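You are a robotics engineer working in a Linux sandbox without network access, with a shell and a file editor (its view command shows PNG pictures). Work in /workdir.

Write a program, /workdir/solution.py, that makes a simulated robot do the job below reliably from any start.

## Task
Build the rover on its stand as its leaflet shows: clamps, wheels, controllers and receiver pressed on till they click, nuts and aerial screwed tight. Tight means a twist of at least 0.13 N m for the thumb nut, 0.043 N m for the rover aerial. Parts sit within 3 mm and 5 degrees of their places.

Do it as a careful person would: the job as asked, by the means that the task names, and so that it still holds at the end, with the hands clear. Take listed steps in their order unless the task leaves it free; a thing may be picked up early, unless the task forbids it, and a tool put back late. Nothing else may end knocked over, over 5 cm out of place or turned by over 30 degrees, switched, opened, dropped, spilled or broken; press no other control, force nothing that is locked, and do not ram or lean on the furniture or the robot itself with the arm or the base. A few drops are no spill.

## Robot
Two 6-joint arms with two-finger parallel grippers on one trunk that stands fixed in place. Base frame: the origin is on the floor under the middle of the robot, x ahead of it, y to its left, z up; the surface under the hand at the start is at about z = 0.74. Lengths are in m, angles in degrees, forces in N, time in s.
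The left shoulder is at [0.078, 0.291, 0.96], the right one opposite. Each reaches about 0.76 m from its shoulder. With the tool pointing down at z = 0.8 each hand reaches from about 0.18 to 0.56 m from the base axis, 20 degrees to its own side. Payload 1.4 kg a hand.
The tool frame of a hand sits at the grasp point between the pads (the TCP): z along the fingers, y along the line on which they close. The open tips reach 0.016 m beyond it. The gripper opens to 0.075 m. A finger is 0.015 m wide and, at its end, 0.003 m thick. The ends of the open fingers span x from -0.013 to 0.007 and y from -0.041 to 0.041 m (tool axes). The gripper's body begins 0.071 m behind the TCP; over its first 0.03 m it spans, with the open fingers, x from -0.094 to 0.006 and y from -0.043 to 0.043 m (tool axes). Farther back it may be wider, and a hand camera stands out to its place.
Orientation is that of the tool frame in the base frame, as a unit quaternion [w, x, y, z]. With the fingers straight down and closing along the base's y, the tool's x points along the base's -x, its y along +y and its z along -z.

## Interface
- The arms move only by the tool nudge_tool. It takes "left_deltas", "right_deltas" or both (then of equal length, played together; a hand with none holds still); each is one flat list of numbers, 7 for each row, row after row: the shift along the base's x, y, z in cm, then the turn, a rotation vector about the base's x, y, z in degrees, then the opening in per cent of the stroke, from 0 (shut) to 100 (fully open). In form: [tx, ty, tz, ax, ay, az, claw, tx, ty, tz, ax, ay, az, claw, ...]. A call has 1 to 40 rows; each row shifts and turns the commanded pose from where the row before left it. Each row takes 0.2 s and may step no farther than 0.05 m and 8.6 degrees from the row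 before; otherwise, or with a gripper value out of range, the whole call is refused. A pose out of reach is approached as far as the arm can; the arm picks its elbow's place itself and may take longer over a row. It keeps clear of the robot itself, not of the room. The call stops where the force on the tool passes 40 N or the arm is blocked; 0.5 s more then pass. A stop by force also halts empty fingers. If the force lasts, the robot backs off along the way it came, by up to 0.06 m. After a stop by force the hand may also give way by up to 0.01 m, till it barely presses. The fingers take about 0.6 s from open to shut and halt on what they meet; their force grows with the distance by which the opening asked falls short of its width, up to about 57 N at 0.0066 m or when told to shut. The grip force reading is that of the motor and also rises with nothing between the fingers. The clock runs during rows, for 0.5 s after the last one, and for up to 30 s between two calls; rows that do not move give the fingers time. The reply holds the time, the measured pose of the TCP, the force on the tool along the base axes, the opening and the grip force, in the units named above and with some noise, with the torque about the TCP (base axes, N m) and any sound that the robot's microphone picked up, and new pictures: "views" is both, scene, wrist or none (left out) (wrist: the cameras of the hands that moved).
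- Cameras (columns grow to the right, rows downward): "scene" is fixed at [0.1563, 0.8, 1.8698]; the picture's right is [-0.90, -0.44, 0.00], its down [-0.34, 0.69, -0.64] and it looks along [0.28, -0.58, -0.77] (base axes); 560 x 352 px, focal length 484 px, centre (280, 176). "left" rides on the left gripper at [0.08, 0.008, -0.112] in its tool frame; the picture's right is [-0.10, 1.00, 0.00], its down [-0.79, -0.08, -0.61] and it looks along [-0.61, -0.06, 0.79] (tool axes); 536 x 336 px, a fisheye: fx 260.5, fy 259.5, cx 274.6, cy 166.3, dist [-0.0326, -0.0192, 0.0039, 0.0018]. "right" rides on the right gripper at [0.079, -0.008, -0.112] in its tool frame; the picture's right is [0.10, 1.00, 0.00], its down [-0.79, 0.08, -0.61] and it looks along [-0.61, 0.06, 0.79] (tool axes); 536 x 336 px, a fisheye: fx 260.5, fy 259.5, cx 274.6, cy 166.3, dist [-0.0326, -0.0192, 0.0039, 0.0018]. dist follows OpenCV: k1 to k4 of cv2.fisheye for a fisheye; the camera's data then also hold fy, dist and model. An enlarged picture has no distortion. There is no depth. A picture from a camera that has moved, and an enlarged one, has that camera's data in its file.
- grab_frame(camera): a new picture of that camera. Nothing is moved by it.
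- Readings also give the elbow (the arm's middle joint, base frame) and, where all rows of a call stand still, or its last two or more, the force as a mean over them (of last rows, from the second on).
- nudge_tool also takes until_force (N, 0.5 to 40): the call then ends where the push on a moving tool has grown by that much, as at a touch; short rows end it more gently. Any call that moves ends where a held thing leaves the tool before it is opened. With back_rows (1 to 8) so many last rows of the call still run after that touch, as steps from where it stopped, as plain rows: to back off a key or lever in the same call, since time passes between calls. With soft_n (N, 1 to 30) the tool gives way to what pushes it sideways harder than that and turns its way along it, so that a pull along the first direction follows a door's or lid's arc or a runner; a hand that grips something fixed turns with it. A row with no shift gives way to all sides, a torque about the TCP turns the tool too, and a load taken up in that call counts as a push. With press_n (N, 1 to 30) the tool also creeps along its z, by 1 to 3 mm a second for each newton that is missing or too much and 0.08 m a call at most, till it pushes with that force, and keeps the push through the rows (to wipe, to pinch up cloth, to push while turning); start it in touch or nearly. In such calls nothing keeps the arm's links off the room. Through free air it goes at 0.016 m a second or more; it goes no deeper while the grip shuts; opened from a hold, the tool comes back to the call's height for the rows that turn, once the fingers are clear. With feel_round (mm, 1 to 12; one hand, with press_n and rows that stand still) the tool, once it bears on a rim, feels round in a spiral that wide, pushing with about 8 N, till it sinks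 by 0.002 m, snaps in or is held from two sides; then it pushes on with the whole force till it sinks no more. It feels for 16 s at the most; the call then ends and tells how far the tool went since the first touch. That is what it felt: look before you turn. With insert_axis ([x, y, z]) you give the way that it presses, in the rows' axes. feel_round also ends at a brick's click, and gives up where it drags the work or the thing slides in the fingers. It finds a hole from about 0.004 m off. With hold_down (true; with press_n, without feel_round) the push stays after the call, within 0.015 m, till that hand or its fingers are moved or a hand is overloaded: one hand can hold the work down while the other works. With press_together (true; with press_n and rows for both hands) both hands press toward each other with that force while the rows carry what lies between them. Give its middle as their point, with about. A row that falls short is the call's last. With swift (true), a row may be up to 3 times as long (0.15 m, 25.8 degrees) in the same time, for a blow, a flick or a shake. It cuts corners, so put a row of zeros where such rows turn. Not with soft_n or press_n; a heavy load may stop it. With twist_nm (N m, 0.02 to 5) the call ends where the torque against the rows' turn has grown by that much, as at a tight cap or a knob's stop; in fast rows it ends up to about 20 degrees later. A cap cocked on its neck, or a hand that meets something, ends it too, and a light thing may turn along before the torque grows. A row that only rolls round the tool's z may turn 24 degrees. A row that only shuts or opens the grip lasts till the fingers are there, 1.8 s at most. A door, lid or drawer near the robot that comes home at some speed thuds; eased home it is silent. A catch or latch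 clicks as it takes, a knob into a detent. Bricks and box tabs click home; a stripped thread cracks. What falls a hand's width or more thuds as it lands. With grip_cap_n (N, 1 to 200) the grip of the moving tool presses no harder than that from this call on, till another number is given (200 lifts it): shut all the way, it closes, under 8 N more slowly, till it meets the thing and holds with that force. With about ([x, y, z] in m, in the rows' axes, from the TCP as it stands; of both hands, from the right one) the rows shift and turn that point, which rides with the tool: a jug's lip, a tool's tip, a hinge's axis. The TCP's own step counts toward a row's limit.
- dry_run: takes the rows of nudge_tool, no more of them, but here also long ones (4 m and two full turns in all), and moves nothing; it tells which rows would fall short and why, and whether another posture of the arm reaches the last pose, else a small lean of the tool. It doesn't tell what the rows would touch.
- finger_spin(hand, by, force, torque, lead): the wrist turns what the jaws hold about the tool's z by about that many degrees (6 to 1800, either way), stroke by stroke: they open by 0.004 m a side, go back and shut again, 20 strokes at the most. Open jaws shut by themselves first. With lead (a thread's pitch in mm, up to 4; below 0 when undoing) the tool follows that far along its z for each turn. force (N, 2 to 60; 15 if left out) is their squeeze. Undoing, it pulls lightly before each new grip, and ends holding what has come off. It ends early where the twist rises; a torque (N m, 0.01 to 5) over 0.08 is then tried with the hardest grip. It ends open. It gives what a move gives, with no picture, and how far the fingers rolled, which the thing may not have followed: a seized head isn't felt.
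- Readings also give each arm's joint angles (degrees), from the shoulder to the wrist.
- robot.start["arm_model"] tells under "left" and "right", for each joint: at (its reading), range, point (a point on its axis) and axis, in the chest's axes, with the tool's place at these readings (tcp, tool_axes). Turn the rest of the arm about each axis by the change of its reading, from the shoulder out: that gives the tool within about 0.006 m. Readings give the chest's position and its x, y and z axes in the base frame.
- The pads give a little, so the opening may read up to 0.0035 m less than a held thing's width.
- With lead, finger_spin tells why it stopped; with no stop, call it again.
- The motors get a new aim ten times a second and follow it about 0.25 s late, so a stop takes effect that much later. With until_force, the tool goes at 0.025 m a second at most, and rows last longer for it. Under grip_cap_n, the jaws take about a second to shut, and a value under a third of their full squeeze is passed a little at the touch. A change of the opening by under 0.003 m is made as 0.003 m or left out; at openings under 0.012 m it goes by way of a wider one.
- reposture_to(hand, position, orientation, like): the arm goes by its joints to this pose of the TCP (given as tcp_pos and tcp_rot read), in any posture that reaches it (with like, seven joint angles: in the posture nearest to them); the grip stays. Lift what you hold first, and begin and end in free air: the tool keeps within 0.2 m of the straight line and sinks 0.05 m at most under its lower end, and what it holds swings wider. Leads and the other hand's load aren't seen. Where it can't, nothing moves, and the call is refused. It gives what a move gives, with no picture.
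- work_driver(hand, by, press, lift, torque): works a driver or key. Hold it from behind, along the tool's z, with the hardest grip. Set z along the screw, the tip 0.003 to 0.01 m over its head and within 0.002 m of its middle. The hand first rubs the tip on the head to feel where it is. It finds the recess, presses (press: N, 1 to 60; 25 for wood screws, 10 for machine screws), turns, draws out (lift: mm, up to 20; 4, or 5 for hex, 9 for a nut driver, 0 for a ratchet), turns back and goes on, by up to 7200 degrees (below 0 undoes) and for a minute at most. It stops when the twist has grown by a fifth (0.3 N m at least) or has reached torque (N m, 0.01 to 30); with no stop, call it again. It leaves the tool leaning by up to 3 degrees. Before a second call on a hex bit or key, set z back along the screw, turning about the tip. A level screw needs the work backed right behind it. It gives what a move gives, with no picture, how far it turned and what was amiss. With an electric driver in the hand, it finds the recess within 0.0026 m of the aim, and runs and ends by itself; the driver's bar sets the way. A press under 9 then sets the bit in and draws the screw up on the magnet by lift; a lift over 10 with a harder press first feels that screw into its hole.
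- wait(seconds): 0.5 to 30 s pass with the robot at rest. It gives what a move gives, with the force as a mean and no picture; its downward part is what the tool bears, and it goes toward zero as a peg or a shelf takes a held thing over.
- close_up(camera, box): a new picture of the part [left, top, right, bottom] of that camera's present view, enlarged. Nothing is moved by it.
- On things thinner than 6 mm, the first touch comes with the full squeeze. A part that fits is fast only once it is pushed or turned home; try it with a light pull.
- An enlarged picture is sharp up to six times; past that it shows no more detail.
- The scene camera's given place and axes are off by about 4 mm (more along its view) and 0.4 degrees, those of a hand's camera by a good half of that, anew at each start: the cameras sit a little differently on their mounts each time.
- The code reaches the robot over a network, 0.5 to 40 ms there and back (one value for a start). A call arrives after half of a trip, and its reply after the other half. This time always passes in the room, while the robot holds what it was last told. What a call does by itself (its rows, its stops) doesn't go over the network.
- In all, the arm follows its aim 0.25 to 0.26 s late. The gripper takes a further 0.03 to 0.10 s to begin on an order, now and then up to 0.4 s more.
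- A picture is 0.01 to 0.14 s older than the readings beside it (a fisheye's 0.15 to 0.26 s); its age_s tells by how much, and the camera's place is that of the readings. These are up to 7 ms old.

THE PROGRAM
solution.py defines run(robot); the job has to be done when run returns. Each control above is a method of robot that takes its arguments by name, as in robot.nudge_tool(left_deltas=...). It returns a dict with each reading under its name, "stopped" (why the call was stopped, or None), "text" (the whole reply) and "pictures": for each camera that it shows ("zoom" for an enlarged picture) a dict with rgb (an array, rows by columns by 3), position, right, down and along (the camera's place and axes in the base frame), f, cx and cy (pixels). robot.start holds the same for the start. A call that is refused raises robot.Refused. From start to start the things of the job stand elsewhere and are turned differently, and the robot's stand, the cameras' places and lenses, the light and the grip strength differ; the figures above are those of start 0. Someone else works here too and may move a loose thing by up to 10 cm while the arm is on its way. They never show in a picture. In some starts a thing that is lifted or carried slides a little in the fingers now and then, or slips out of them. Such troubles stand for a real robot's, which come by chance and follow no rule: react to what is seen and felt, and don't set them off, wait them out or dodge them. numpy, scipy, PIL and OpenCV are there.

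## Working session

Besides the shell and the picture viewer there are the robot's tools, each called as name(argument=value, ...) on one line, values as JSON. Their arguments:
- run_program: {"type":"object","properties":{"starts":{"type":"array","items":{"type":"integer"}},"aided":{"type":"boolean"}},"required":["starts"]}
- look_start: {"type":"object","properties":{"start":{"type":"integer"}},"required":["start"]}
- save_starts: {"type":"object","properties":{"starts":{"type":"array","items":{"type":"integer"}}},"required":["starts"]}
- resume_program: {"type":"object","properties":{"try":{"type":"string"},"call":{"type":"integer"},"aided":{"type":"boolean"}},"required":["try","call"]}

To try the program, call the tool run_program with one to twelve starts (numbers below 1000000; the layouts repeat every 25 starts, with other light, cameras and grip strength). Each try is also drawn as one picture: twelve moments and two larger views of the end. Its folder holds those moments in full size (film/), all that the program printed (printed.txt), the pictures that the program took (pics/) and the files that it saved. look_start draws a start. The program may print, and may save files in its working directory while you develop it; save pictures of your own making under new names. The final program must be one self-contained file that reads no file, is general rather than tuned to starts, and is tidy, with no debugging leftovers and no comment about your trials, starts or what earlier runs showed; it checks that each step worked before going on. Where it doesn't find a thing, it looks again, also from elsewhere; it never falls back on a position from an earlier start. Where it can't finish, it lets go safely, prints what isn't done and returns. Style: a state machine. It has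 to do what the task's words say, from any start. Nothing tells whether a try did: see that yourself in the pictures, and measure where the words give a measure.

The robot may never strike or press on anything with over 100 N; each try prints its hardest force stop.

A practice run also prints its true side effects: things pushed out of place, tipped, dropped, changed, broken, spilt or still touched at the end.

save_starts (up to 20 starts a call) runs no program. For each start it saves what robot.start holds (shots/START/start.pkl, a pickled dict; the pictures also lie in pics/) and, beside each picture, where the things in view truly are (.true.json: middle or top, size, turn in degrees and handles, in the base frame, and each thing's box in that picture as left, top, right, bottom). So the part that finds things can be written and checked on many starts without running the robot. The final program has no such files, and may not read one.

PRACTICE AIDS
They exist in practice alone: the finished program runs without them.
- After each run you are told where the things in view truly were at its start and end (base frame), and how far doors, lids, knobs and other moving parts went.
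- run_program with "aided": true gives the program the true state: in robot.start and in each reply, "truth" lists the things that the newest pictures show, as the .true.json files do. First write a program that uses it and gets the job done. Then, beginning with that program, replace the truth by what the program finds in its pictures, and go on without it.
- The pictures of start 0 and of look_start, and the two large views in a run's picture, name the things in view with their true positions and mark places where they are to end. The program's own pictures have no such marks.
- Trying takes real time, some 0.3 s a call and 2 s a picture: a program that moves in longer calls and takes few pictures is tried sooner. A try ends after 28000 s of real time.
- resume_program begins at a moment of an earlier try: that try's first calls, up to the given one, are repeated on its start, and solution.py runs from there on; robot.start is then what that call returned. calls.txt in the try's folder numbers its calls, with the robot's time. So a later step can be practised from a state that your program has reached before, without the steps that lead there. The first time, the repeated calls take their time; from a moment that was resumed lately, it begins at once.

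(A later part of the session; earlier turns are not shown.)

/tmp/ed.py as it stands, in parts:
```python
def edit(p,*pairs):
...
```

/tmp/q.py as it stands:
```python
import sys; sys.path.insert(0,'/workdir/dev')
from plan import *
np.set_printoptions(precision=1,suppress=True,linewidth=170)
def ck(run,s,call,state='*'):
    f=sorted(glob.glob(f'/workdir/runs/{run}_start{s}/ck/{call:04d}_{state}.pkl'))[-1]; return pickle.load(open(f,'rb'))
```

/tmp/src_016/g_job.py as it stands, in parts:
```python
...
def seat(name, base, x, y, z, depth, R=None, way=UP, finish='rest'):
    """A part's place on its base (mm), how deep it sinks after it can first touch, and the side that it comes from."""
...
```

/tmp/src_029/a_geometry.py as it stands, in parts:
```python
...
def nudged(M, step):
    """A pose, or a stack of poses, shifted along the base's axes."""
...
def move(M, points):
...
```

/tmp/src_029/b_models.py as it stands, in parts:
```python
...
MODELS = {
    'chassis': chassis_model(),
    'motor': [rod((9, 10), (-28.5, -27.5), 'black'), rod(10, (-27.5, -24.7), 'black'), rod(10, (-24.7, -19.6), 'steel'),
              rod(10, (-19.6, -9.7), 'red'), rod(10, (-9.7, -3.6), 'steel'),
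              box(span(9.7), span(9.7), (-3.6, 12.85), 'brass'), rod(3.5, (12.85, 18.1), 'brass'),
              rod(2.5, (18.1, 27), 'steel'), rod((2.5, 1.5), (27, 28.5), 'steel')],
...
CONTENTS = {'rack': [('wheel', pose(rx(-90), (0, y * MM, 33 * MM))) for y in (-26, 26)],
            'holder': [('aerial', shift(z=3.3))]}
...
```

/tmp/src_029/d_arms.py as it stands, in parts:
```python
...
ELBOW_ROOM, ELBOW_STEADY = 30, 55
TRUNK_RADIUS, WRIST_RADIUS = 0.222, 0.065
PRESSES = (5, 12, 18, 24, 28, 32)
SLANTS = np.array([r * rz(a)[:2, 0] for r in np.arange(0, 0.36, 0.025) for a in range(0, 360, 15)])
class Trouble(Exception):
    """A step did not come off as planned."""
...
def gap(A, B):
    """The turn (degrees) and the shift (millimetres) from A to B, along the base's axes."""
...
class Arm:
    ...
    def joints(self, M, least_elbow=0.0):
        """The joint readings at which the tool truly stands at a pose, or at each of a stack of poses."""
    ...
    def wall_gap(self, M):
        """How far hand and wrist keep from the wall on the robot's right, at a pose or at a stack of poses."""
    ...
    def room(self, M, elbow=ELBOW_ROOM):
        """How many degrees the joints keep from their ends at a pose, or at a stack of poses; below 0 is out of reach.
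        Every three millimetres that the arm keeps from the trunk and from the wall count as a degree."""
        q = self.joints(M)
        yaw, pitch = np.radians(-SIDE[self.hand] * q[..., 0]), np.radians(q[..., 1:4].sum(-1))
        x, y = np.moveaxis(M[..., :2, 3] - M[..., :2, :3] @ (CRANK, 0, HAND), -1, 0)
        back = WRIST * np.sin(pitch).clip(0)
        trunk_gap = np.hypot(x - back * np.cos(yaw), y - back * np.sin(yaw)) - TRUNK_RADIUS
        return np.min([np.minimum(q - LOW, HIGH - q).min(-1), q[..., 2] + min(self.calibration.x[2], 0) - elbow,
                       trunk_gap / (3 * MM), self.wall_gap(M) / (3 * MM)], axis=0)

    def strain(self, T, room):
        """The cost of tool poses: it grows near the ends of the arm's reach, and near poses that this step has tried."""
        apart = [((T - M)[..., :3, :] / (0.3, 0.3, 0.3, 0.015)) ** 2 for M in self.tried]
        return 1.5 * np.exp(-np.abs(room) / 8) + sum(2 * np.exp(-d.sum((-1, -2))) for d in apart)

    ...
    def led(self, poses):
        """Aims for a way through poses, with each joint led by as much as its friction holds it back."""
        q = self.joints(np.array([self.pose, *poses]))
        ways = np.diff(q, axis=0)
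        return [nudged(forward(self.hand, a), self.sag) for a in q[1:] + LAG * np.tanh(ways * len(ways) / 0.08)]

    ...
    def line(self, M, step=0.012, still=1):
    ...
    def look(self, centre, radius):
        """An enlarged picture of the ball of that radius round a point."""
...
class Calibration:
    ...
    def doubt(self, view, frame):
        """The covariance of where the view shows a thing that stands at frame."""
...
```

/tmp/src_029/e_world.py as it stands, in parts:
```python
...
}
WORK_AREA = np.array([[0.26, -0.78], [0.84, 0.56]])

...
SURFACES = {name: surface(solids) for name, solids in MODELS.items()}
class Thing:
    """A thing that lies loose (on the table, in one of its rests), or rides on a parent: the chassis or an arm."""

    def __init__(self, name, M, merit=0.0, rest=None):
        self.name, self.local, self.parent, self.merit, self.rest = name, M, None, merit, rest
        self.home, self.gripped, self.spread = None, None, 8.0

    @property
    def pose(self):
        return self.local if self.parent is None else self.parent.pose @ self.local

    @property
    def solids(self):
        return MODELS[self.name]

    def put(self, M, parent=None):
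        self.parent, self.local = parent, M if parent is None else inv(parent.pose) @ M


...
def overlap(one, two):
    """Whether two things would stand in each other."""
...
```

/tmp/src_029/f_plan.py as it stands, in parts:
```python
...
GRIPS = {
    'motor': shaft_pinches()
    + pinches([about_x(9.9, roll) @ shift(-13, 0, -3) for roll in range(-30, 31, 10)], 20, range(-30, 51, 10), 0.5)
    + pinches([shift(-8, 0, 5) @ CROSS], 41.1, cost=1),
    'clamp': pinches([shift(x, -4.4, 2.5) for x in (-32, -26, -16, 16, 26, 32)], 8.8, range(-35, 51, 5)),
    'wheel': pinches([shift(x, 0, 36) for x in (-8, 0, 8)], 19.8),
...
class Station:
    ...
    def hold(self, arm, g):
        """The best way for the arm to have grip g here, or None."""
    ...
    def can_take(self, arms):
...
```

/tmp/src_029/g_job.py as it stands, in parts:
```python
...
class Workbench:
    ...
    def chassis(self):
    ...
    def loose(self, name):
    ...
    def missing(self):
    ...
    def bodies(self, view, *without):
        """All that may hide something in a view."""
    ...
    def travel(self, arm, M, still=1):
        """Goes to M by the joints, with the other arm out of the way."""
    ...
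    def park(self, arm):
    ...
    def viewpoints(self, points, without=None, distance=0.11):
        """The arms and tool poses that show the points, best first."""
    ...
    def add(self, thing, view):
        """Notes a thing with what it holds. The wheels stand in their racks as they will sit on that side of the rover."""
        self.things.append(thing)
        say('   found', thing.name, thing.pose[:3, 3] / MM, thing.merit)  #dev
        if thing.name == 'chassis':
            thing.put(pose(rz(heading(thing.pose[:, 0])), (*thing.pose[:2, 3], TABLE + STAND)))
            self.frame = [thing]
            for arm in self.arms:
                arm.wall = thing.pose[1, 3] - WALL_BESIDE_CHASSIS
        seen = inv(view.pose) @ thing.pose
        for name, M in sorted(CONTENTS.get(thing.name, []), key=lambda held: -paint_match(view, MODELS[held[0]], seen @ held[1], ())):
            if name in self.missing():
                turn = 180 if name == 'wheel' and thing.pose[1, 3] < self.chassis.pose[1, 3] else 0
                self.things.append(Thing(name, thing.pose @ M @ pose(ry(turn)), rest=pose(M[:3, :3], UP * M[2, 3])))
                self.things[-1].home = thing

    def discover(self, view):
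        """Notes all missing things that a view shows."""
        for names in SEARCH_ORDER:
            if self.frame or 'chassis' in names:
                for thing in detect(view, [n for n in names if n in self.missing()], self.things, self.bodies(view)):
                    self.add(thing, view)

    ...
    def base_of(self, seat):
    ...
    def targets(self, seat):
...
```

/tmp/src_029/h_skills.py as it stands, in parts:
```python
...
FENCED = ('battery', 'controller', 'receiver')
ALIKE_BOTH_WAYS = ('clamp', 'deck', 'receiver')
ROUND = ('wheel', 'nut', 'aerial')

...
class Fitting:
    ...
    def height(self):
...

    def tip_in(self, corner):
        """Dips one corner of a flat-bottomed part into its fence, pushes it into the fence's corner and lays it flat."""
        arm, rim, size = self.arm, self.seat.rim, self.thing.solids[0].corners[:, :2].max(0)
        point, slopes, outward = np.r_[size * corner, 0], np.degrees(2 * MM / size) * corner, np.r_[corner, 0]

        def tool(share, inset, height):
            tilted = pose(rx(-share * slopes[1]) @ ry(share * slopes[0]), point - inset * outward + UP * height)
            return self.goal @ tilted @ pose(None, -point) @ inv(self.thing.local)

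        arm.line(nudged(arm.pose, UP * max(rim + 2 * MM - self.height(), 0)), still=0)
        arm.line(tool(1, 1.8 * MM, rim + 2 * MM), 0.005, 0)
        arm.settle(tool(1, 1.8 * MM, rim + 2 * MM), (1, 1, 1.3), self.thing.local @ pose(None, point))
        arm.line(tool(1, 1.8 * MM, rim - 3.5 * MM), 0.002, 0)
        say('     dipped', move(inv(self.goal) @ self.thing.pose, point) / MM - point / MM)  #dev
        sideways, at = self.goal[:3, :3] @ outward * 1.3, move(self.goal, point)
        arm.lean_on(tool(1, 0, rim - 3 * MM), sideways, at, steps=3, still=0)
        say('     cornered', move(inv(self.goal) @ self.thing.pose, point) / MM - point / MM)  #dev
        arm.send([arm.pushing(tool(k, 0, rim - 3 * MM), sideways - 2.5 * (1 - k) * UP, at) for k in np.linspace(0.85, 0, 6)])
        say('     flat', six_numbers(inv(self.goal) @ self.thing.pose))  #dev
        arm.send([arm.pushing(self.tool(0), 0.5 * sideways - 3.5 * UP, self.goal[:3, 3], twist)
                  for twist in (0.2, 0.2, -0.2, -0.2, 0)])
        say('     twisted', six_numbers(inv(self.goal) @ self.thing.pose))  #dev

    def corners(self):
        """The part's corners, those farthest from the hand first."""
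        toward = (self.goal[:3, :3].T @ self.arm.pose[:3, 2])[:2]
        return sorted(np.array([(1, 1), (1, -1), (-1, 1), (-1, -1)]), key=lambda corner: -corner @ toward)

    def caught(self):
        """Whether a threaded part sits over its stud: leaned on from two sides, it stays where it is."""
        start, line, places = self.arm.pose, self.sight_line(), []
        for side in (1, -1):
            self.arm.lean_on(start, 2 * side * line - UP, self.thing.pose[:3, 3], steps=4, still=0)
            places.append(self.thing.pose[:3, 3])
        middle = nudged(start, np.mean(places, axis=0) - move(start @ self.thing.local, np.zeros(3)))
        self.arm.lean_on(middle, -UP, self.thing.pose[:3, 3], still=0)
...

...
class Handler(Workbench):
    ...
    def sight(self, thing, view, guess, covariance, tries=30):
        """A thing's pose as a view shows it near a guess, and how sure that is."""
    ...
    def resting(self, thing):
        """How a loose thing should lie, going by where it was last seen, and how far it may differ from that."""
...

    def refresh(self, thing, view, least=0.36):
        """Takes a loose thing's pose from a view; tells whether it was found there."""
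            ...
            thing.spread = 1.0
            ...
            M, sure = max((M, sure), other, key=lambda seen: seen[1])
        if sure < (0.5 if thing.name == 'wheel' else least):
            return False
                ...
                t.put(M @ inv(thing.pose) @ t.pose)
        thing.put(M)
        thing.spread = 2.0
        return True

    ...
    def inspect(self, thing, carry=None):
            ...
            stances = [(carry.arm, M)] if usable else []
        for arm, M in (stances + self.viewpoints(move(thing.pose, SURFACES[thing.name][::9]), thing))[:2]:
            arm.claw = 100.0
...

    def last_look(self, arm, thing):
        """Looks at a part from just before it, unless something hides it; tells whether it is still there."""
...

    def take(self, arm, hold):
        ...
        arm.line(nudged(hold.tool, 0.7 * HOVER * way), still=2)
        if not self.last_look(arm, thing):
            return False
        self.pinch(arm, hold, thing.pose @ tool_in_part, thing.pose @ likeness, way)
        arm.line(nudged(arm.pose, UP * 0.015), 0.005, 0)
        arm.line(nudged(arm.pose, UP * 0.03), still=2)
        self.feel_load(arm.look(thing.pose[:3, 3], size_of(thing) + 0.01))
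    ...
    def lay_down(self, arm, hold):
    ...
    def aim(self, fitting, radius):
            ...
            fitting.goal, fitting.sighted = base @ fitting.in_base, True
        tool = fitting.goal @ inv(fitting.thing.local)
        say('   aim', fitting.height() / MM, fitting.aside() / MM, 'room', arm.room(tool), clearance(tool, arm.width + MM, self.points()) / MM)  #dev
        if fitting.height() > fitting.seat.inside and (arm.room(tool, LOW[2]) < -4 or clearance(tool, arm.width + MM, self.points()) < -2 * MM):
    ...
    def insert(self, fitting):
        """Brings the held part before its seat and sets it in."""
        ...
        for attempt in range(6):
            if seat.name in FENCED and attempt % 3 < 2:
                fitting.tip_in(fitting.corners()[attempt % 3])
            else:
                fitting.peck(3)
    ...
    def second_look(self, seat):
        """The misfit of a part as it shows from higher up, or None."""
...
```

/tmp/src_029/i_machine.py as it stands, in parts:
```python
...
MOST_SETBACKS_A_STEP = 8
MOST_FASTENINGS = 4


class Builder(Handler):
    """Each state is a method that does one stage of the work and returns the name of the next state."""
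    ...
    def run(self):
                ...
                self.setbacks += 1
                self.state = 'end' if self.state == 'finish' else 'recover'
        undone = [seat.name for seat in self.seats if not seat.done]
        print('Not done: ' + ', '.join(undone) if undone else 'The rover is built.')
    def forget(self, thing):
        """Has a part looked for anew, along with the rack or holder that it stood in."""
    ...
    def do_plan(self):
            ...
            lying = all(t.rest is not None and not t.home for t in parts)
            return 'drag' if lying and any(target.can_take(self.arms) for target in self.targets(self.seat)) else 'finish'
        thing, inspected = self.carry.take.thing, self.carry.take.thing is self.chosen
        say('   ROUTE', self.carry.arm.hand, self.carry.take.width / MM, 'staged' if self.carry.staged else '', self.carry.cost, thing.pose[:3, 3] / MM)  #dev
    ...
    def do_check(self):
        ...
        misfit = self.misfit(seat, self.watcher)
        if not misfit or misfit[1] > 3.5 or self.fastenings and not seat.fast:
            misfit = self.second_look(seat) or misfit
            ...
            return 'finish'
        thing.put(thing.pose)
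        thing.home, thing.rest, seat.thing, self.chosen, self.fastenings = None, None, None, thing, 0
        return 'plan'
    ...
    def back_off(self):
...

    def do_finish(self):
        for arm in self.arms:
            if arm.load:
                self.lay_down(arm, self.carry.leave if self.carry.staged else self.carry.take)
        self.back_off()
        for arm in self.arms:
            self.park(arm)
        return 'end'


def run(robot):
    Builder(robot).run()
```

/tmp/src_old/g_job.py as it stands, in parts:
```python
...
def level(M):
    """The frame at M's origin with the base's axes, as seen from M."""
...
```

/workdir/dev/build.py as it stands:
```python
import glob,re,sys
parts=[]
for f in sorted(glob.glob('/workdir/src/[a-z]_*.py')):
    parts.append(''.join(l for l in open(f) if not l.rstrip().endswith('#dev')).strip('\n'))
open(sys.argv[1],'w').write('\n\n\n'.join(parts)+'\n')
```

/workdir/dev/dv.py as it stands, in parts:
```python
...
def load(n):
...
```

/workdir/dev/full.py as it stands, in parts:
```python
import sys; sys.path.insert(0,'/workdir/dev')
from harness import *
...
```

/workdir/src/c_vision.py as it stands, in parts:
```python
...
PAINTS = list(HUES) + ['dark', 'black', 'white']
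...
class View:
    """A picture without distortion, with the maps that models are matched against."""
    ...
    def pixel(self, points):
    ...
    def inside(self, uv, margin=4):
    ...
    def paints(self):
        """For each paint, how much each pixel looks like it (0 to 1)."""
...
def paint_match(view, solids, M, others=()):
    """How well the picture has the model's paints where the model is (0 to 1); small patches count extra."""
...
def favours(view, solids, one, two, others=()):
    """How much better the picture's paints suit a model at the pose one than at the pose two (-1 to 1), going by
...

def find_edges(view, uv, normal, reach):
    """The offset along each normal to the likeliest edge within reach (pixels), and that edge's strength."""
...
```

```bash
cd /workdir/dev; cat > /tmp/e1.py <<'EOF'
import sys; sys.path.insert(0,'/workdir/dev')
from ed import edit
edit('d_arms.py',
("TRUNK_RADIUS, WRIST_RADIUS = 0.222, 0.065\n", "TRUNK_RADIUS, WRIST_RADIUS, FOREARM_RADIUS = 0.222, 0.065, 0.05\nPEDESTAL_FRONT, PEDESTAL_TOP = 0.19, 0.85\n"),
(("        Every three millimetres that the arm keeps from the trunk", "    def strain("),
'''        Every three millimetres that the arm keeps from the robot's body and from the wall count as a degree."""
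        q = self.joints(M)
        yaw, pitch = np.radians(-SIDE[self.hand] * q[..., 0]), np.radians(q[..., 1:4].sum(-1))
        x, y, z = np.moveaxis(M[..., :3, 3] - M[..., :3, :3] @ (CRANK, 0, HAND), -1, 0)
        back = WRIST * np.sin(pitch).clip(0)
        x, y, z = x - back * np.cos(yaw), y - back * np.sin(yaw), z - WRIST * np.cos(pitch)
        gaps = [np.hypot(x, y) - TRUNK_RADIUS, self.wall_gap(M),
                np.hypot(np.maximum(x - PEDESTAL_FRONT, 0), np.maximum(z - PEDESTAL_TOP, 0)) - FOREARM_RADIUS]
        return np.min([np.minimum(q - LOW, HIGH - q).min(-1), q[..., 2] + min(self.calibration.x[2], 0) - elbow,
                       np.min(gaps, axis=0) / (3 * MM)], axis=0)

'''),
("        q = self.joints(np.array([self.pose, *poses]))\n", "        q = self.joints(np.array([self.pose, *poses]), ELBOW_ROOM - 3)\n"),
)
edit('c_vision.py',
("def find_edges(", '''def spokes(view, M):
    """How well a wheel's visible face bears out the pose M (-1 to 1): the outer one has spokes, the inner one is plain."""
    eye = inv(M)[:3, 3]
    uv = view.pixel(move(M, np.array([rz(a) @ (11, 0, 9.9 * np.sign(eye[2])) for a in range(0, 360, 4)]) * MM))
    u, v = np.clip(np.round(uv), 0, view.size - 1).astype(int).T
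    seen, light = (view.paints()[PAINTS.index('yellow'), v, u] > 0.3) & view.inside(uv), np.log(view.smooth[v, u].sum(1) + 10)
    seen &= np.roll(seen, 2)
    if seen.mean() < 0.4 or abs(eye[2]) < 0.25 * np.linalg.norm(eye):
        return 0.0
    return float(np.sign(eye[2]) * np.clip((np.percentile(np.abs(light - np.roll(light, 2))[seen], 80) - 0.125) / 0.1, -0.7, 0.7))


def find_edges('''))
edit('e_world.py',
('''    """A thing that lies loose (on the table, in one of its rests), or rides on a parent: the chassis or an arm."""
''','''    """A thing that lies loose (on the table or in its home, in one of its rests), or rides on a parent: the chassis or
    an arm. Its spread (mm) tells how well its place is known, its evidence how sure it is which way round it lies."""
'''),
("        self.home, self.gripped, self.spread = None, None, 8.0\n", "        self.home, self.gripped, self.spread = None, None, 8.0\n        self.evidence = 0.0 if name in ALIKE_BOTH_WAYS else np.inf\n"),
("WORK_AREA = ", "ALIKE_BOTH_WAYS = ('clamp', 'deck', 'receiver', 'wheel')\nWORK_AREA = "))
edit('g_job.py',
(("        seen = inv(view.pose) @ thing.pose\n        for name, M in sorted(CONTENTS", "    def discover("),
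'''        seen = inv(view.pose) @ thing.pose
        for name, M in sorted(CONTENTS.get(thing.name, []), key=lambda held: -paint_match(view, MODELS[held[0]], seen @ held[1], ())):
            turn = 180 if name == 'wheel' and thing.pose[1, 3] < self.chassis.pose[1, 3] else 0
            part = Thing(name, thing.pose @ M @ pose(ry(turn)), rest=pose(M[:3, :3], UP * M[2, 3]))
            part.home, part.evidence = thing, part.evidence + 1.5
            self.things = [t for t in self.things if t not in self.loose(name) or not overlap(t, part)]
            self.things += [part] if name in self.missing() else []

'''))
edit('h_skills.py',
("ALIKE_BOTH_WAYS = ('clamp', 'deck', 'receiver')\n", ""),
(("    def refresh(self, thing, view, least=0.36):", "        if sure < (0.5 if thing.name == 'wheel' else least):"),
'''    def right_way_round(self, thing, view, M, sure):
        """A sighted pose and how sure it is; or the same turned round, if the looks so far speak for that."""
        middle, back = move(M, thing.solids[0].centre), inv(view.pose)
        turned = pose(rz(180), middle) @ pose(None, -middle) @ M
        evidence = spokes(view, back @ M) if thing.name == 'wheel' else favours(
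            view, thing.solids, back @ M, back @ turned, self.bodies(view, thing))
        say('   evidence', thing.name, thing.evidence, evidence)  #dev
        total = min(thing.evidence, 1.5) + evidence
        if total < 0:
            M, sure = self.sight(thing, view, turned, doubt([1, 1, 2, 2, 2, 1.5], level(turned)), 8)
        return M, sure, abs(total)

    def refresh(self, thing, view, least=0.36):
        """Takes a loose thing's pose from a view; tells whether it was found there."""
        if thing.name == 'aerial' and thing.home and self.refresh(thing.home, view):
            guess = thing.home.pose @ thing.rest
            M, sure = self.sight(thing, view, guess, doubt([1.5, 1.5, 0.5, 1, 1, 0.4], level(guess)))
        else:
            guess, covariance = self.resting(thing)
            misread = view.arm.calibration.doubt(view, guess)
            M, sure = self.sight(thing, view, guess, misread + covariance)
            if sure < 0.55 and thing.name in GRIPS:
                askew = self.sight(thing, view, guess, misread + doubt([7, 7, 12, 10, 10, 3], level(guess)), 70)
                M, sure = askew if askew[1] > max(sure + 0.15, 0.6) else (M, sure)
        evidence = thing.evidence
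        if thing.name in ALIKE_BOTH_WAYS and sure > 0.25:
            M, sure, evidence = self.right_way_round(thing, view, M, sure)
'''),
("        thing.put(M)\n        thing.spread = 2.0\n", "        thing.put(M)\n        thing.spread, thing.evidence = 2.0, evidence\n"),
(("        for arm, M in (stances + self.viewpoints(", "    def last_look("),
'''        found = False
        for k, (arm, M) in enumerate((stances + self.viewpoints(move(thing.pose, SURFACES[thing.name][::9]), thing))[:6]):
            arm.claw = 100.0
            self.travel(arm, M, 2)
            view = arm.look(thing.pose[:3, 3], 0.11)
            for t in self.things:
                if t.parent is None and t not in (self.chassis, thing) and t.spread > 4 \\
                        and view.inside(view.pixel(move(inv(view.pose), t.pose[:3, 3])), 30):
                    self.refresh(t, view, 0.5)
            found |= self.refresh(thing, view)
            if thing.evidence > 0.45 if found else k == 1:
                break
        return found

'''),
('''        if not self.last_look(arm, thing):
            return False
        self.pinch''','''        if not self.last_look(arm, thing):
            return False
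        if np.linalg.norm(gap(hold.tool, thing.pose @ tool_in_part)[:3]) > 40:
            raise Trouble(f'the {thing.name} lies otherwise than it seemed')
        self.pinch'''),
)
EOF
python /tmp/e1.py; grep -n "def overlap" -A8 ../src/e_world.py
```

```text
133:def overlap(one, two):
134-    """Whether two things would stand in each other."""
135-    if 'rack' in (one.name, two.name):
136-        return False
137-    small, large = sorted((one, two), key=lambda t: np.ptp(SURFACES[t.name], axis=0).prod())
138-    points, shape = move(inv(large.pose) @ small.pose, SURFACES[small.name]), SURFACES[large.name]
139-    return np.mean(((points > shape.min(0) - MM) & (points < shape.max(0) + MM)).all(1)) > 0.12
140-
141-
```

```bash
cd /workdir/dev; cat > /tmp/e2.py <<'EOF'
import sys; sys.path.insert(0,'/workdir/dev')
from ed import edit
edit('h_skills.py',
(("    def tip_in(self, corner):", "        arm.line(nudged(arm.pose, UP * max(rim + 2 * MM - self.height(), 0)), still=0)"),
'''    def tilted(self, corner, share, inset, height):
        """The tool's pose with a corner of the part dipped by a share of the full tilt, at an inset and a height from its place."""
        size = self.thing.solids[0].corners[:, :2].max(0)
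        point, slopes = np.r_[size * corner, 0], np.degrees(2 * MM / size) * corner
        M = pose(rx(-share * slopes[1]) @ ry(share * slopes[0]), point - inset * np.r_[corner, 0] + UP * height)
        return self.goal @ M @ pose(None, -point) @ inv(self.thing.local)

    def corners(self):
        """The part's corners that the arm can dip without stretching out, those farthest from the hand first."""
        arm, toward = self.arm, (self.goal[:3, :3].T @ self.arm.pose[:3, 2])[:2]
        least = min(arm.room(self.tool(0), ELBOW_STEADY - 8) - 1, 0)
        corners = [c for c in CORNERS if arm.room(self.tilted(c, 1, 0, 0), ELBOW_STEADY - 8) > least]
        return sorted(corners, key=lambda corner: -corner @ toward)[:2]

    def tip_in(self, corner):
        """Dips one corner of a flat-bottomed part into its fence, pushes it into the fence's corner and lays it flat."""
        arm, rim, tool = self.arm, self.seat.rim, functools.partial(self.tilted, corner)
        point, outward = np.r_[self.thing.solids[0].corners[:, :2].max(0) * corner, 0], np.r_[corner, 0]
'''),
(("    def corners(self):\n        \"\"\"The part's corners, those farthest", "    def caught("), ""),
("ROUND = (", "CORNERS = np.array([(1, 1), (1, -1), (-1, 1), (-1, -1)])\nROUND = ("),
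('''            if seat.name in FENCED and attempt % 3 < 2:
                fitting.tip_in(fitting.corners()[attempt % 3])
''','''            corners = fitting.corners() if seat.name in FENCED and attempt % 3 < 2 else []
            if corners:
                fitting.tip_in(corners[attempt % 3 % len(corners)])
'''),
("        tool = fitting.goal @ inv(fitting.thing.local)\n", "        tool = self.base_of(fitting.seat).pose @ fitting.in_base @ inv(fitting.thing.local)\n"),
)
edit('i_machine.py',
("            return 'drag' if lying and any(target.can_take(self.arms) for target in self.targets(self.seat)) else 'finish'\n",
"""            if lying and any(target.can_take(self.arms) for target in self.targets(self.seat)):
                return 'drag'
            return self.forget(self.chosen) if self.searches < 2 else 'finish'
"""),
(("        if not misfit or misfit[1] > 3.5 or self.fastenings", "        thing.put(thing.pose)\n        thing.home, thing.rest, seat.thing"),
'''        most_aside, most_lean = FASTENABLE.get(seat.finish, (10, 90))
        if not misfit or misfit[1] > min(most_aside, 3.5) or not seat.fast and (self.fastenings or misfit[2] > most_lean):
            misfit = self.second_look(seat) or misfit
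        locked, spent = seat.fast and seat.finish != 'rest', self.fastenings == MOST_FASTENINGS
        if not misfit and not locked:
            seat.thing = None
            return self.forget(thing)
        proud, aside, lean = misfit or (0, 0, 0)
        slack = 1.8 if locked or seat.fast and spent else 1 if seat.fast else 0.7 * spent
        if max(abs(proud) / 2.4, aside / 2.6, lean / 4.5) < slack:
            return 'accept'
        if proud < 18 and (locked or aside < most_aside and lean < most_lean) and not spent:
            return 'fasten'
        if locked:
            return 'finish'
'''),
("MOST_FASTENINGS = 4\n", "MOST_FASTENINGS = 4\nFASTENABLE = {'screw': (4.5, 90), 'click': (2.8, 6.5)}  # how far aside (mm) and aslant a part may sit to be fastened\n"),
(("    def do_finish(self):", "def run(robot):"),
'''    def do_finish(self):
        """Lays down what is still held and takes the hands clear."""
        for arm in self.arms * 3:
            with contextlib.suppress(Trouble, self.robot.Refused):
                if arm.load:
                    self.lay_down(arm, self.carry.leave if self.carry.staged else self.carry.take)
                self.back_off()
                self.park(arm)
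        return 'end'


'''),
("                self.state = 'end' if self.state == 'finish' else 'recover'\n", "                self.state = 'recover'\n"),
)
EOF
python /tmp/e2.py; cd /workdir/dev; (RUN=029 python plan.py 75 77 82 > /tmp/p1.txt 2>&1 &) ; RUN=029 timeout 560 python plan.py 76 79 86 > /tmp/p2.txt 2>&1; sleep 5; cat /tmp/p1.txt /tmp/p2.txt | cut -c1-220
```

```text
start 75 [593.27 -83.52]
motor      4.1s  | r w5 lean 22 az   9 > lean 70 az -11 fit 2.0
motor      5.0s  | r w5 lean 28 az 121 > lean 71 az  21 fit 1.5
motor      1.4s  | l w5 lean 32 az -50 > lean 31 az -73 fit 0.4
motor      2.0s  | r w5 lean 30 az  20 > lean 60 az  -0 fit 2.3
clamp     23.9s  | r w9 lean 35 az  12 > lean 35 az  40 stage 1.2 | l w9 lean 35 az  40 > lean 80 az -36 fit 0.9 poke r lean 45 az  45 12/32N@0.35
clamp      3.1s  | l w9 lean 35 az  -9 > lean 80 az -36 fit 2.6 poke r lean 20 az  30 24/32N@0.10
wheel      1.9s  | l w20 lean 55 az  -7 > lean 55 az  -0 fit 1.8 VICE3 l lean 50 az -22 yaw-20 tilt-2 o37 at[ -9. -14.   3.] room22 1.4s poke l lean 70 az -60 24/32N@0.18
wheel      3.0s  | r w20 lean 45 az  -1 > lean 45 az  -0 fit 1.1 VICE3 r lean 40 az  29 yaw26 tilt2 o39 at[-10.  14.   2.] room33 2.0s poke r lean 70 az  60 24/32N@0.12
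wheel      2.4s  | l w20 lean 30 az  -8 > lean 30 az  -0 fit 1.1 VICE3 l lean 30 az -24 yaw-20 tilt-3 o36 at[-13. -13.   1.] room38 1.6s poke l lean 70 az -75 32/32N@0.00
wheel      2.2s  | r w20 lean 15 az  -1 > lean 15 az  -0 fit 0.9 VICE3 r lean 30 az  24 yaw19 tilt3 o36 at[-13.  13.   1.] room54 1.4s poke r lean 60 az  90 24/32N@0.23
battery    0.2s  | r w35 lean 34 az  24 > lean 35 az  -0 fit 0.5
deck       0.2s  | r w52 lean 50 az -22 > lean 50 az  -0 fit 1.3
nut        0.8s  | r w20 lean 50 az  79 > lean 50 az  45 fit 0.4 arc r 75 lean 55 az  60
nut        1.6s  | r w20 lean 30 az  69 > lean 30 az  45 fit 0.3 arc r 105 lean 45 az  75
controller 2.6s  | l w20 lean 40 az  -9 > lean 40 az -60 stage 1.0 | r w27 lean 40 az  30 > lean 40 az  -0 fit 0.4 poke r lean 40 az  45 12/32N@0.35 hand 12/32N@0.35
controller 1.3s  | r w20 lean 50 az -42 > lean 50 az  90 fit 2.7 poke r lean 30 az  30 18/32N@0.28 hand 18/32N@0.25
receiver   4.1s  | l w22 lean 30 az   5 > lean 30 az  60 stage 1.4 | r w34 lean 30 az -30 > lean 30 az  -0 fit 0.8 poke r lean 20 az  30 24/32N@0.08 hand 18/32N@0.23
aerial     3.0s  | l w13 lean 15 az  -1 > lean 15 az -75 stage 0.4 | r w13 lean 55 az  90 > lean 55 az  45 fit 0.4 arc r 60 lean 50 az  45
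start 77 [597.13 -89.43]
motor      5.5s  | r w5 lean 22 az  18 > lean 70 az -10 fit 2.1
motor      4.7s  | r w5 lean 42 az  58 > lean 41 az  49 fit 1.8
motor      2.2s  | l w5 lean 32 az -65 > lean 31 az -73 fit 0.5
motor      1.4s  | l w5 lean 10 az -38 > lean 80 az   0 fit 1.2
clamp      8.4s  | l w9 lean 35 az  74 > lean 80 az -35 fit 1.0 poke r lean 45 az  45 12/32N@0.35
clamp      1.2s  | r w9 lean 30 az -45 > lean 83 az -30 fit 0.5 poke r lean 20 az  30 24/32N@0.10
wheel      2.0s  | r w20 lean 50 az  -1 > lean 50 az   0 fit 1.5 VICE3 l lean 50 az -22 yaw-20 tilt-2 o37 at[ -9. -14.   3.] room13 1.4s poke l lean 70 az -75 18/32N@0.35
wheel      2.3s  | r w20 lean 43 az   0 > lean 45 az   0 fit 1.1 VICE3 r lean 40 az  29 yaw26 tilt2 o39 at[-10.  14.   2.] room28 1.4s poke r lean 70 az  60 24/32N@0.20
wheel      2.8s  | l w20 lean 45 az  -2 > lean 45 az   0 fit 1.1 VICE3 l lean 30 az -24 yaw-19 tilt-3 o36 at[-13. -13.   1.] room33 2.0s poke l lean 70 az -75 32/32N@0.00
wheel      4.3s  | l w20 lean 15 az  -2 > lean 15 az -80 stage 0.9 | r w20 lean 15 az 100 > lean 15 az   0 fit 0.9 VICE3 r lean 30 az  24 yaw20 tilt3 o36 at[-13.  13.   1.] room57 1.3s poke r lean 55 az  90 24/32N@0.35
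battery    0.3s  | r w35 lean 34 az -29 > lean 35 az   0 fit 0.3
deck       0.2s  | r w52 lean 50 az -52 > lean 50 az   0 fit 0.4
nut        0.7s  | r w20 lean 50 az  55 > lean 50 az  45 fit 0.4 arc r 60 lean 55 az  45
nut        0.8s  | l w20 lean 51 az  77 > lean 50 az -15 fit 0.4 arc r 105 lean 45 az  75
controller 3.8s  | l w20 lean 35 az -30 > lean 35 az -60 stage 1.0 | r w27 lean 40 az  30 > lean 40 az   0 fit 0.4 poke r lean 40 az   0 12/32N@0.35 hand 12/32N@0.35
controller 2.9s  | r w20 lean 50 az -30 > lean 50 az  20 stage 1.1 | r w27 lean 35 az -70 > lean 35 az   0 fit 0.2 poke r lean 30 az  30 18/32N@0.28 hand 12/32N@0.33
receiver   1.8s  | r w34 lean 45 az  16 > lean 45 az   0 fit 2.2 poke r lean 20 az  30 24/32N@0.10 hand 12/32N@0.35
aerial     2.7s  | l w13 lean 25 az   7 > lean 25 az -75 stage 0.6 | r w13 lean 55 az  90 > lean 55 az  45 fit 0.5 arc r 45 lean 50 az  45
start 82 [ 498.53 -174.09]
motor      1.9s  | r w5 lean 22 az  86 > lean 22 az  64 fit 0.5
motor      0.3s  | r w5 lean 14 az -43 > lean 14 az -46 fit 0.1
motor      0.3s  | r w5 lean 14 az-101 > lean 14 az  45 fit 0.1
motor      0.1s  | r w5 lean 14 az 115 > lean 14 az -46 fit 0.2
clamp     10.6s  | r w9 lean 35 az -73 > lean 80 az  35 fit 1.1 poke r lean 10 az   0 18/32N@0.15
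clamp      5.5s  | l w9 lean 30 az -37 > lean 30 az -80 stage 1.3 | r w9 lean 30 az 100 > lean 79 az -31 fit 0.9 poke r lean 10 az  45 32/32N@0.00
wheel      3.6s  | r w20 lean 46 az   4 > lean 45 az  -0 fit 1.1 VICE3 r lean 30 az -24 yaw-20 tilt-3 o36 at[-13. -13.   1.] room28 1.8s poke l lean 70 az -75 32/32N@0.00
wheel      3.7s  | r w20 lean 26 az  25 > lean 25 az  -0 fit 0.9 VICE3 r lean 30 az  24 yaw19 tilt3 o36 at[-13.  13.   1.] room53 1.3s poke r lean 65 az  60 24/32N@0.18
wheel      3.0s  | l w20 lean 31 az   4 > lean 30 az  -0 fit 1.1 VICE3 r lean 30 az -24 yaw-20 tilt-3 o36 at[-13. -13.   1.] room44 1.7s poke l lean 70 az -90 32/32N@0.00
wheel      2.2s  | r w20 lean 26 az  25 > lean 25 az  -0 fit 1.0 VICE3 r lean  3 az  66 yaw-24 tilt3 o40 at[11. 13. -2.] room29 1.4s poke r lean 60 az  75 24/32N@0.30
battery    2.5s  | r w35 lean 20 az   1 > lean 20 az  -0 fit 0.4
deck       0.3s  | r w52 lean 35 az  16 > lean 35 az  -0 fit 0.6
nut        0.8s  | r w20 lean 25 az  -0 > lean 25 az  30 fit 0.1 arc r 120 lean 35 az  75
nut        0.2s  | l w20 lean 40 az -60 > lean 40 az -30 fit 0.4 arc r 210 lean  5 az 120
controller 1.6s  | r w27 lean 20 az  84 > lean 20 az  -0 fit 0.1 poke r lean 20 az  15 24/32N@0.08 hand 24/32N@0.08
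controller 1.7s  | r w27 lean 25 az -19 > lean 25 az  -0 fit 0.2 poke r lean 20 az  15 24/32N@0.08 hand 18/32N@0.15
receiver   4.1s  | r w22 lean 30 az -57 > lean 30 az  90 fit 1.3 poke r lean 10 az  15 32/32N@0.00 hand 32/32N@0.00
aerial     2.4s  | r w13 lean 55 az  58 > lean 55 az  30 fit 1.3 arc r 105 lean 50 az  60
start 76 [596.47 -30.19]
motor      3.6s  | l w5 lean 41 az -12 > lean 41 az -50 fit 1.9
motor      6.5s  | r w5 lean 41 az  38 > lean 41 az  49 fit 1.5
motor      1.1s  | l w5 lean 22 az -37 > lean 22 az -65 fit 0.3
motor      1.3s  | r w5 lean 23 az  67 > lean 22 az  64 fit 0.3
clamp      9.3s  | r w9 lean 30 az -38 > lean 79 az  30 fit 2.6 poke r lean 50 az  45 12/32N@0.35
clamp      5.5s  | l w9 lean 40 az  20 > lean 40 az -60 stage 2.1 | l w9 lean 15 az -60 > lean 81 az  15 fit 0.4 poke r lean 30 az -15 18/32N@0.18
wheel      3.0s  | l w20 lean 50 az  -0 > lean 50 az  -0 fit 1.2 VICE3 l lean 50 az -22 yaw-21 tilt-2 o37 at[ -9. -14.   3.] room34 2.0s poke l lean 80 az -60 28/32N@0.08
wheel      3.3s  | r w20 lean 45 az   8 > lean 45 az  -0 fit 1.1 VICE3 r lean 40 az  28 yaw25 tilt2 o39 at[-10.  14.   2.] room25 1.9s poke r lean 70 az  60 24/32N@0.18
wheel      3.0s  | l w20 lean 25 az  -0 > lean 25 az  -0 fit 1.0 VICE3 l lean 30 az -24 yaw-20 tilt-3 o36 at[-13. -13.   1.] room45 2.0s poke l lean 70 az -75 32/32N@0.00
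wheel      2.9s  | r w20 lean 20 az   8 > lean 20 az  -0 fit 0.9 VICE3 r lean 30 az  23 yaw19 tilt3 o36 at[-13.  13.   1.] room50 1.8s poke r lean 60 az  90 24/32N@0.28
battery    0.7s  | l w35 lean 50 az -74 > lean 50 az  -0 fit 0.4
deck       2.8s  | r w52 lean 15 az-128 > lean 15 az -40 stage 1.5 | r w52 lean 45 az -40 > lean 45 az  -0 fit 0.7
nut        0.7s  | r w20 lean 50 az -25 > lean 50 az  45 fit 0.4 arc r 75 lean 55 az  60
nut        0.5s  | l w20 lean 40 az -80 > lean 40 az -15 fit 0.3 arc r 90 lean 55 az  60
controller 0.8s  | l w27 lean 50 az -67 > lean 50 az  -0 fit 0.7 poke r lean 40 az  45 12/32N@0.35 hand 12/32N@0.35
controller 2.4s  | r w20 lean 25 az  31 > lean 25 az -20 stage 0.8 | r w27 lean 40 az  70 > lean 40 az  -0 fit 0.4 poke r lean 20 az  15 12/32N@0.35 hand 12/32N@0.35
receiver   0.9s  | l w34 lean 45 az -51 > lean 45 az  -0 fit 0.9 poke r lean 10 az  15 18/32N@0.15 hand 12/32N@0.35
aerial     1.9s  | l w13 lean 35 az   1 > lean 35 az -90 stage 0.8 | r w13 lean 55 az  90 > lean 55 az  45 fit 0.6 arc r 30 lean 50 az  45
start 79 [558.21  28.6 ]
motor      4.1s  | l w5 lean 35 az -43 > lean 36 az -60 fit 1.1
motor      4.3s  | r w5 lean 31 az  65 > lean 31 az  73 fit 1.1
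motor      0.3s  | l w5 lean 20 az -92 > lean 20 az -90 fit 0.1
motor      0.4s  | r w5 lean 20 az  61 > lean 20 az  90 fit 0.1
clamp     14.5s  | r w9 lean 30 az  86 > lean 79 az  30 fit 1.8 poke l lean 40 az -45 12/32N@0.35
clamp      5.8s  | l w9 lean 40 az  27 > lean 40 az-100 stage 1.6 | l w9 lean 15 az  80 > lean 79 az  15 fit 0.6 poke l lean 20 az -30 24/32N@0.08
wheel      3.9s  | l w20 lean 36 az   2 > lean 35 az  -0 fit 1.1 VICE3 l lean 30 az -24 yaw-20 tilt-3 o36 at[-13. -13.   1.] room25 2.0s poke l lean 70 az -60 24/32N@0.15
wheel      3.1s  | r w20 lean 36 az  -1 > lean 35 az  -0 fit 1.2 VICE3 r lean 30 az  24 yaw19 tilt3 o36 at[-13.  13.   1.] room25 1.5s poke r lean 70 az  75 32/32N@0.00
wheel      2.6s  | l w20 lean 16 az   2 > lean 15 az  -0 fit 0.8 VICE3 l lean 30 az -24 yaw-20 tilt-3 o36 at[-13. -13.   1.] room48 1.5s poke l lean 60 az -90 32/32N@0.00
wheel      2.0s  | r w20 lean 16 az  -2 > lean 15 az  -0 fit 0.8 VICE3 r lean 30 az  24 yaw19 tilt3 o36 at[-13.  13.   1.] room40 1.2s poke r lean 60 az  90 18/32N@0.28
battery    0.1s  | l w35 lean 35 az -30 > lean 35 az  -0 fit 0.2
deck       0.1s  | r w52 lean 40 az  -9 > lean 40 az  -0 fit 0.3
nut        0.7s  | l w20 lean 45 az -69 > lean 45 az  -0 fit 0.4 arc l 90 lean 55 az  15
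nut        0.6s  | r w20 lean 45 az -90 > lean 45 az  90 fit 0.4 arc l 120 lean 45 az  30
controller 1.1s  | r w27 lean 40 az  28 > lean 40 az  -0 fit 0.4 poke l lean 30 az -30 18/32N@0.28 hand 12/32N@0.35
controller 1.4s  | r w20 lean 45 az -84 > lean 45 az  90 fit 1.2 poke l lean 30 az   0 18/32N@0.23 hand 18/32N@0.30
receiver   1.6s  | l w34 lean 30 az  47 > lean 30 az  -0 fit 0.8 poke l lean 20 az -30 24/32N@0.08 hand 18/32N@0.20
aerial     1.4s  | l w13 lean 50 az  79 > lean 50 az  -0 fit 0.4 arc l 60 lean 50 az  -0
start 86 [ 556.08 -174.36]
motor      6.4s  | r w5 lean 28 az  58 > lean 71 az -22 fit 1.5
motor      3.9s  | r w5 lean 22 az -13 > lean 22 az -28 fit 1.0
motor      4.1s  | r w5 lean 32 az  75 > lean 31 az  73 fit 1.3
motor      2.5s  | r w5 lean 62 az  -7 > lean 36 az  36 fit 2.9
clamp     11.5s  | l w9 lean 35 az  34 > lean 80 az -36 fit 1.3 poke r lean 20 az   0 12/32N@0.33
clamp      7.4s  | r w9 lean 35 az -66 > lean 35 az -60 stage 1.1 | r w9 lean 25 az 120 > lean 79 az -26 fit 0.6 poke r lean 20 az  30 28/32N@0.05
wheel      2.8s  | r w20 lean 45 az   9 > lean 45 az  -0 fit 1.1 VICE3 r lean 40 az -23 yaw-20 tilt-2 o36 at[-13. -13.   2.] room26 1.4s poke l lean 70 az -60 24/32N@0.10
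wheel      3.4s  | r w20 lean 30 az   3 > lean 30 az  -0 fit 1.0 VICE3 r lean 30 az  24 yaw19 tilt3 o36 at[-13.  13.   1.] room35 1.3s poke r lean 70 az  60 24/32N@0.12
wheel      2.1s  | l w20 lean 45 az   9 > lean 45 az  -0 fit 1.1 VICE3 r lean 30 az -24 yaw-20 tilt-3 o36 at[-13. -13.   1.] room47 1.3s poke l lean 70 az -90 32/32N@0.00
wheel      4.5s  | r w20 lean 15 az   3 > lean 15 az  -0 fit 0.8 VICE3 r lean  3 az  66 yaw-24 tilt3 o40 at[11. 13. -2.] room22 2.7s poke r lean 60 az  75 24/32N@0.15
battery    0.1s  | r w35 lean 20 az 122 > lean 20 az  -0 fit 0.1
deck       0.1s  | r w52 lean 50 az -48 > lean 50 az  -0 fit 0.9
nut        1.2s  | r w20 lean 35 az  78 > lean 35 az  30 fit 0.2 arc r 105 lean 55 az  60
nut        0.3s  | r w20 lean 45 az -18 > lean 45 az  -0 fit 0.4 arc r 150 lean 15 az  90
controller 1.6s  | r w27 lean 25 az  29 > lean 25 az  -0 fit 0.2 poke r lean 10 az   0 18/32N@0.15 hand 18/32N@0.18
controller 1.9s  | r w27 lean 15 az -57 > lean 15 az  -0 fit 0.4 poke r lean 20 az  15 24/32N@0.08 hand 28/32N@0.03
receiver   6.6s  | l w34 lean 15 az -15 > lean 15 az  10 stage 0.8 | r w34 lean 30 az  10 > lean 30 az  -0 fit 0.7 poke r lean 20 az  15 28/32N@0.05 hand 18/32N@0.20
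aerial     2.1s  | l w13 lean 15 az  -2 > lean 15 az -90 stage 0.4 | r w13 lean 45 az  90 > lean 45 az  30 fit 0.3 arc r 75 lean 50 az  45
```

```bash
cd /workdir; ls shots | sort -n | tr '\n' ' '; ls shots/12 shots/12/pics; python - <<'EOF'
import json,glob
d=json.load(open(glob.glob('/workdir/shots/12/pics/*scene.true.json')[0]))
print(type(d), (d if isinstance(d,list) else d.get('things',d))[:2] if not isinstance(d,dict) else list(d.keys()))
EOF
```

```text
0 1 2 3 4 5 6 7 8 9 10 11 ls: cannot access 'shots/12': No such file or directory
ls: cannot access 'shots/12/pics': No such file or directory
Traceback (most recent call last):
  File "<stdin>", line 2, in <module>
IndexError: list index out of range
```

```bash
cd /workdir; cp dev/full.py solution.py; rm -rf /tmp/src_032; cp -r src /tmp/src_032; python dev/build.py /tmp/b.py && python -c "import ast;ast.parse(open('/tmp/b.py').read())"; cd dev; python - <<'EOF'
exec(open('/tmp/q.py').read())
# quick check of new vision code on a stored picture
import glob
for f in sorted(glob.glob('/workdir/runs/029_start76/tr/*_clamp.pkl'))[:3]+sorted(glob.glob('/workdir/runs/029_start77/tr/*_wheel.pkl'))[:6]:
    t=pickle.load(open(f,'rb')); v=View(t['rgb'],t['f'],t['centre'],t['pose']); name=f.split('_')[-1][:-4]
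    w=Builder.__new__(Builder); w.things=[]; th=Thing(name,v.pose@t['fit'])
    builtins.trace=lambda *a:None
    print(f[-20:],w.right_way_round(th,v,th.pose,0.5)[1:])
EOF
```

```text
76/tr/0094_clamp.pkl (0.5, 0.900775372086089)
6/tr/0094x_clamp.pkl (0.8386478242060034, 0.43159586625472873)
76/tr/0096_clamp.pkl (0.5, 0.8963032984644635)
77/tr/0105_wheel.pkl (0.2718025021012767, 0.699999988079071)
7/tr/0105x_wheel.pkl (0.5, 0.699999988079071)
77/tr/0189_wheel.pkl (0.5, 0.685709536075592)
7/tr/0189x_wheel.pkl (0.5, 0.699999988079071)
77/tr/0224_wheel.pkl (0.5, 0.699999988079071)
77/tr/0377_wheel.pkl (0.5, 0.0)
```

```bash
cd /workdir; grep "see wheel" runs/029_start77/log.txt | head -12 | cut -c1-150; python /tmp/crop.py 4 runs/029_start77/tr/0105_wheel.jpg runs/029_start77/tr/0105x_wheel.jpg runs/029_start77/tr/0189_wheel.jpg runs/029_start77/tr/0377_wheel.jpg
```

```text
[105 235s]   see wheel found 0.79 sure 0.68 surprise 13.2 moved [-0.54  0.63  2.32 -2.96 27.29  2.79]
[105 235s]   see wheel found 0.83 sure 0.79 surprise 1.2 moved [-0.39  0.06 -0.39 -0.47  0.19 -0.92]
[189 369s]   see wheel found 0.57 sure 0.53 surprise 6.9 moved [-0.98  0.   -0.79 -1.03 -4.76 -1.01]
[189 369s]   see wheel found 0.58 sure 0.54 surprise 0.4 moved [-1.74 -2.04 -0.08 -1.33 -4.32 -0.37]
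[224 421s]   see wheel found 0.77 sure 0.68 surprise 3.2 moved [ 0.62 -0.03  0.88  0.1  -0.05 -1.56]
[377 665s]   see wheel found 0.89 sure 0.73 surprise 5.2 moved [ 0.14 -0.03  3.01 -3.12  1.35 -0.66]
[380 668s]   see wheel found 0.92 sure 0.9 surprise 2.5 moved [ 0.39  0.01  0.11  1.59 -0.92 -1.41]
[385 675s]   see wheel found 0.94 sure 0.93 surprise 0.9 moved [-0.58 -0.85 -0.09  0.23 -0.16 -0.12]
[388 681s]   see wheel found 0.99 sure 0.98 surprise 2.3 moved [-0.53 -1.07 -0.02  1.33 -0.15 -0.51]
[391 684s]   see wheel found 0.94 sure 0.93 surprise 1.1 moved [-0.54 -1.62  0.01  0.38  0.01 -0.46]
[402 695s]   see wheel found 0.95 sure 0.94 surprise 1.1 moved [-0.47 -0.79 -0.34  0.72 -0.04  0.07]
[407 700s]   see wheel found 0.94 sure 0.93 surprise 6.1 moved [-0.6  -0.79 -1.18 -1.51  1.71  0.11]
```

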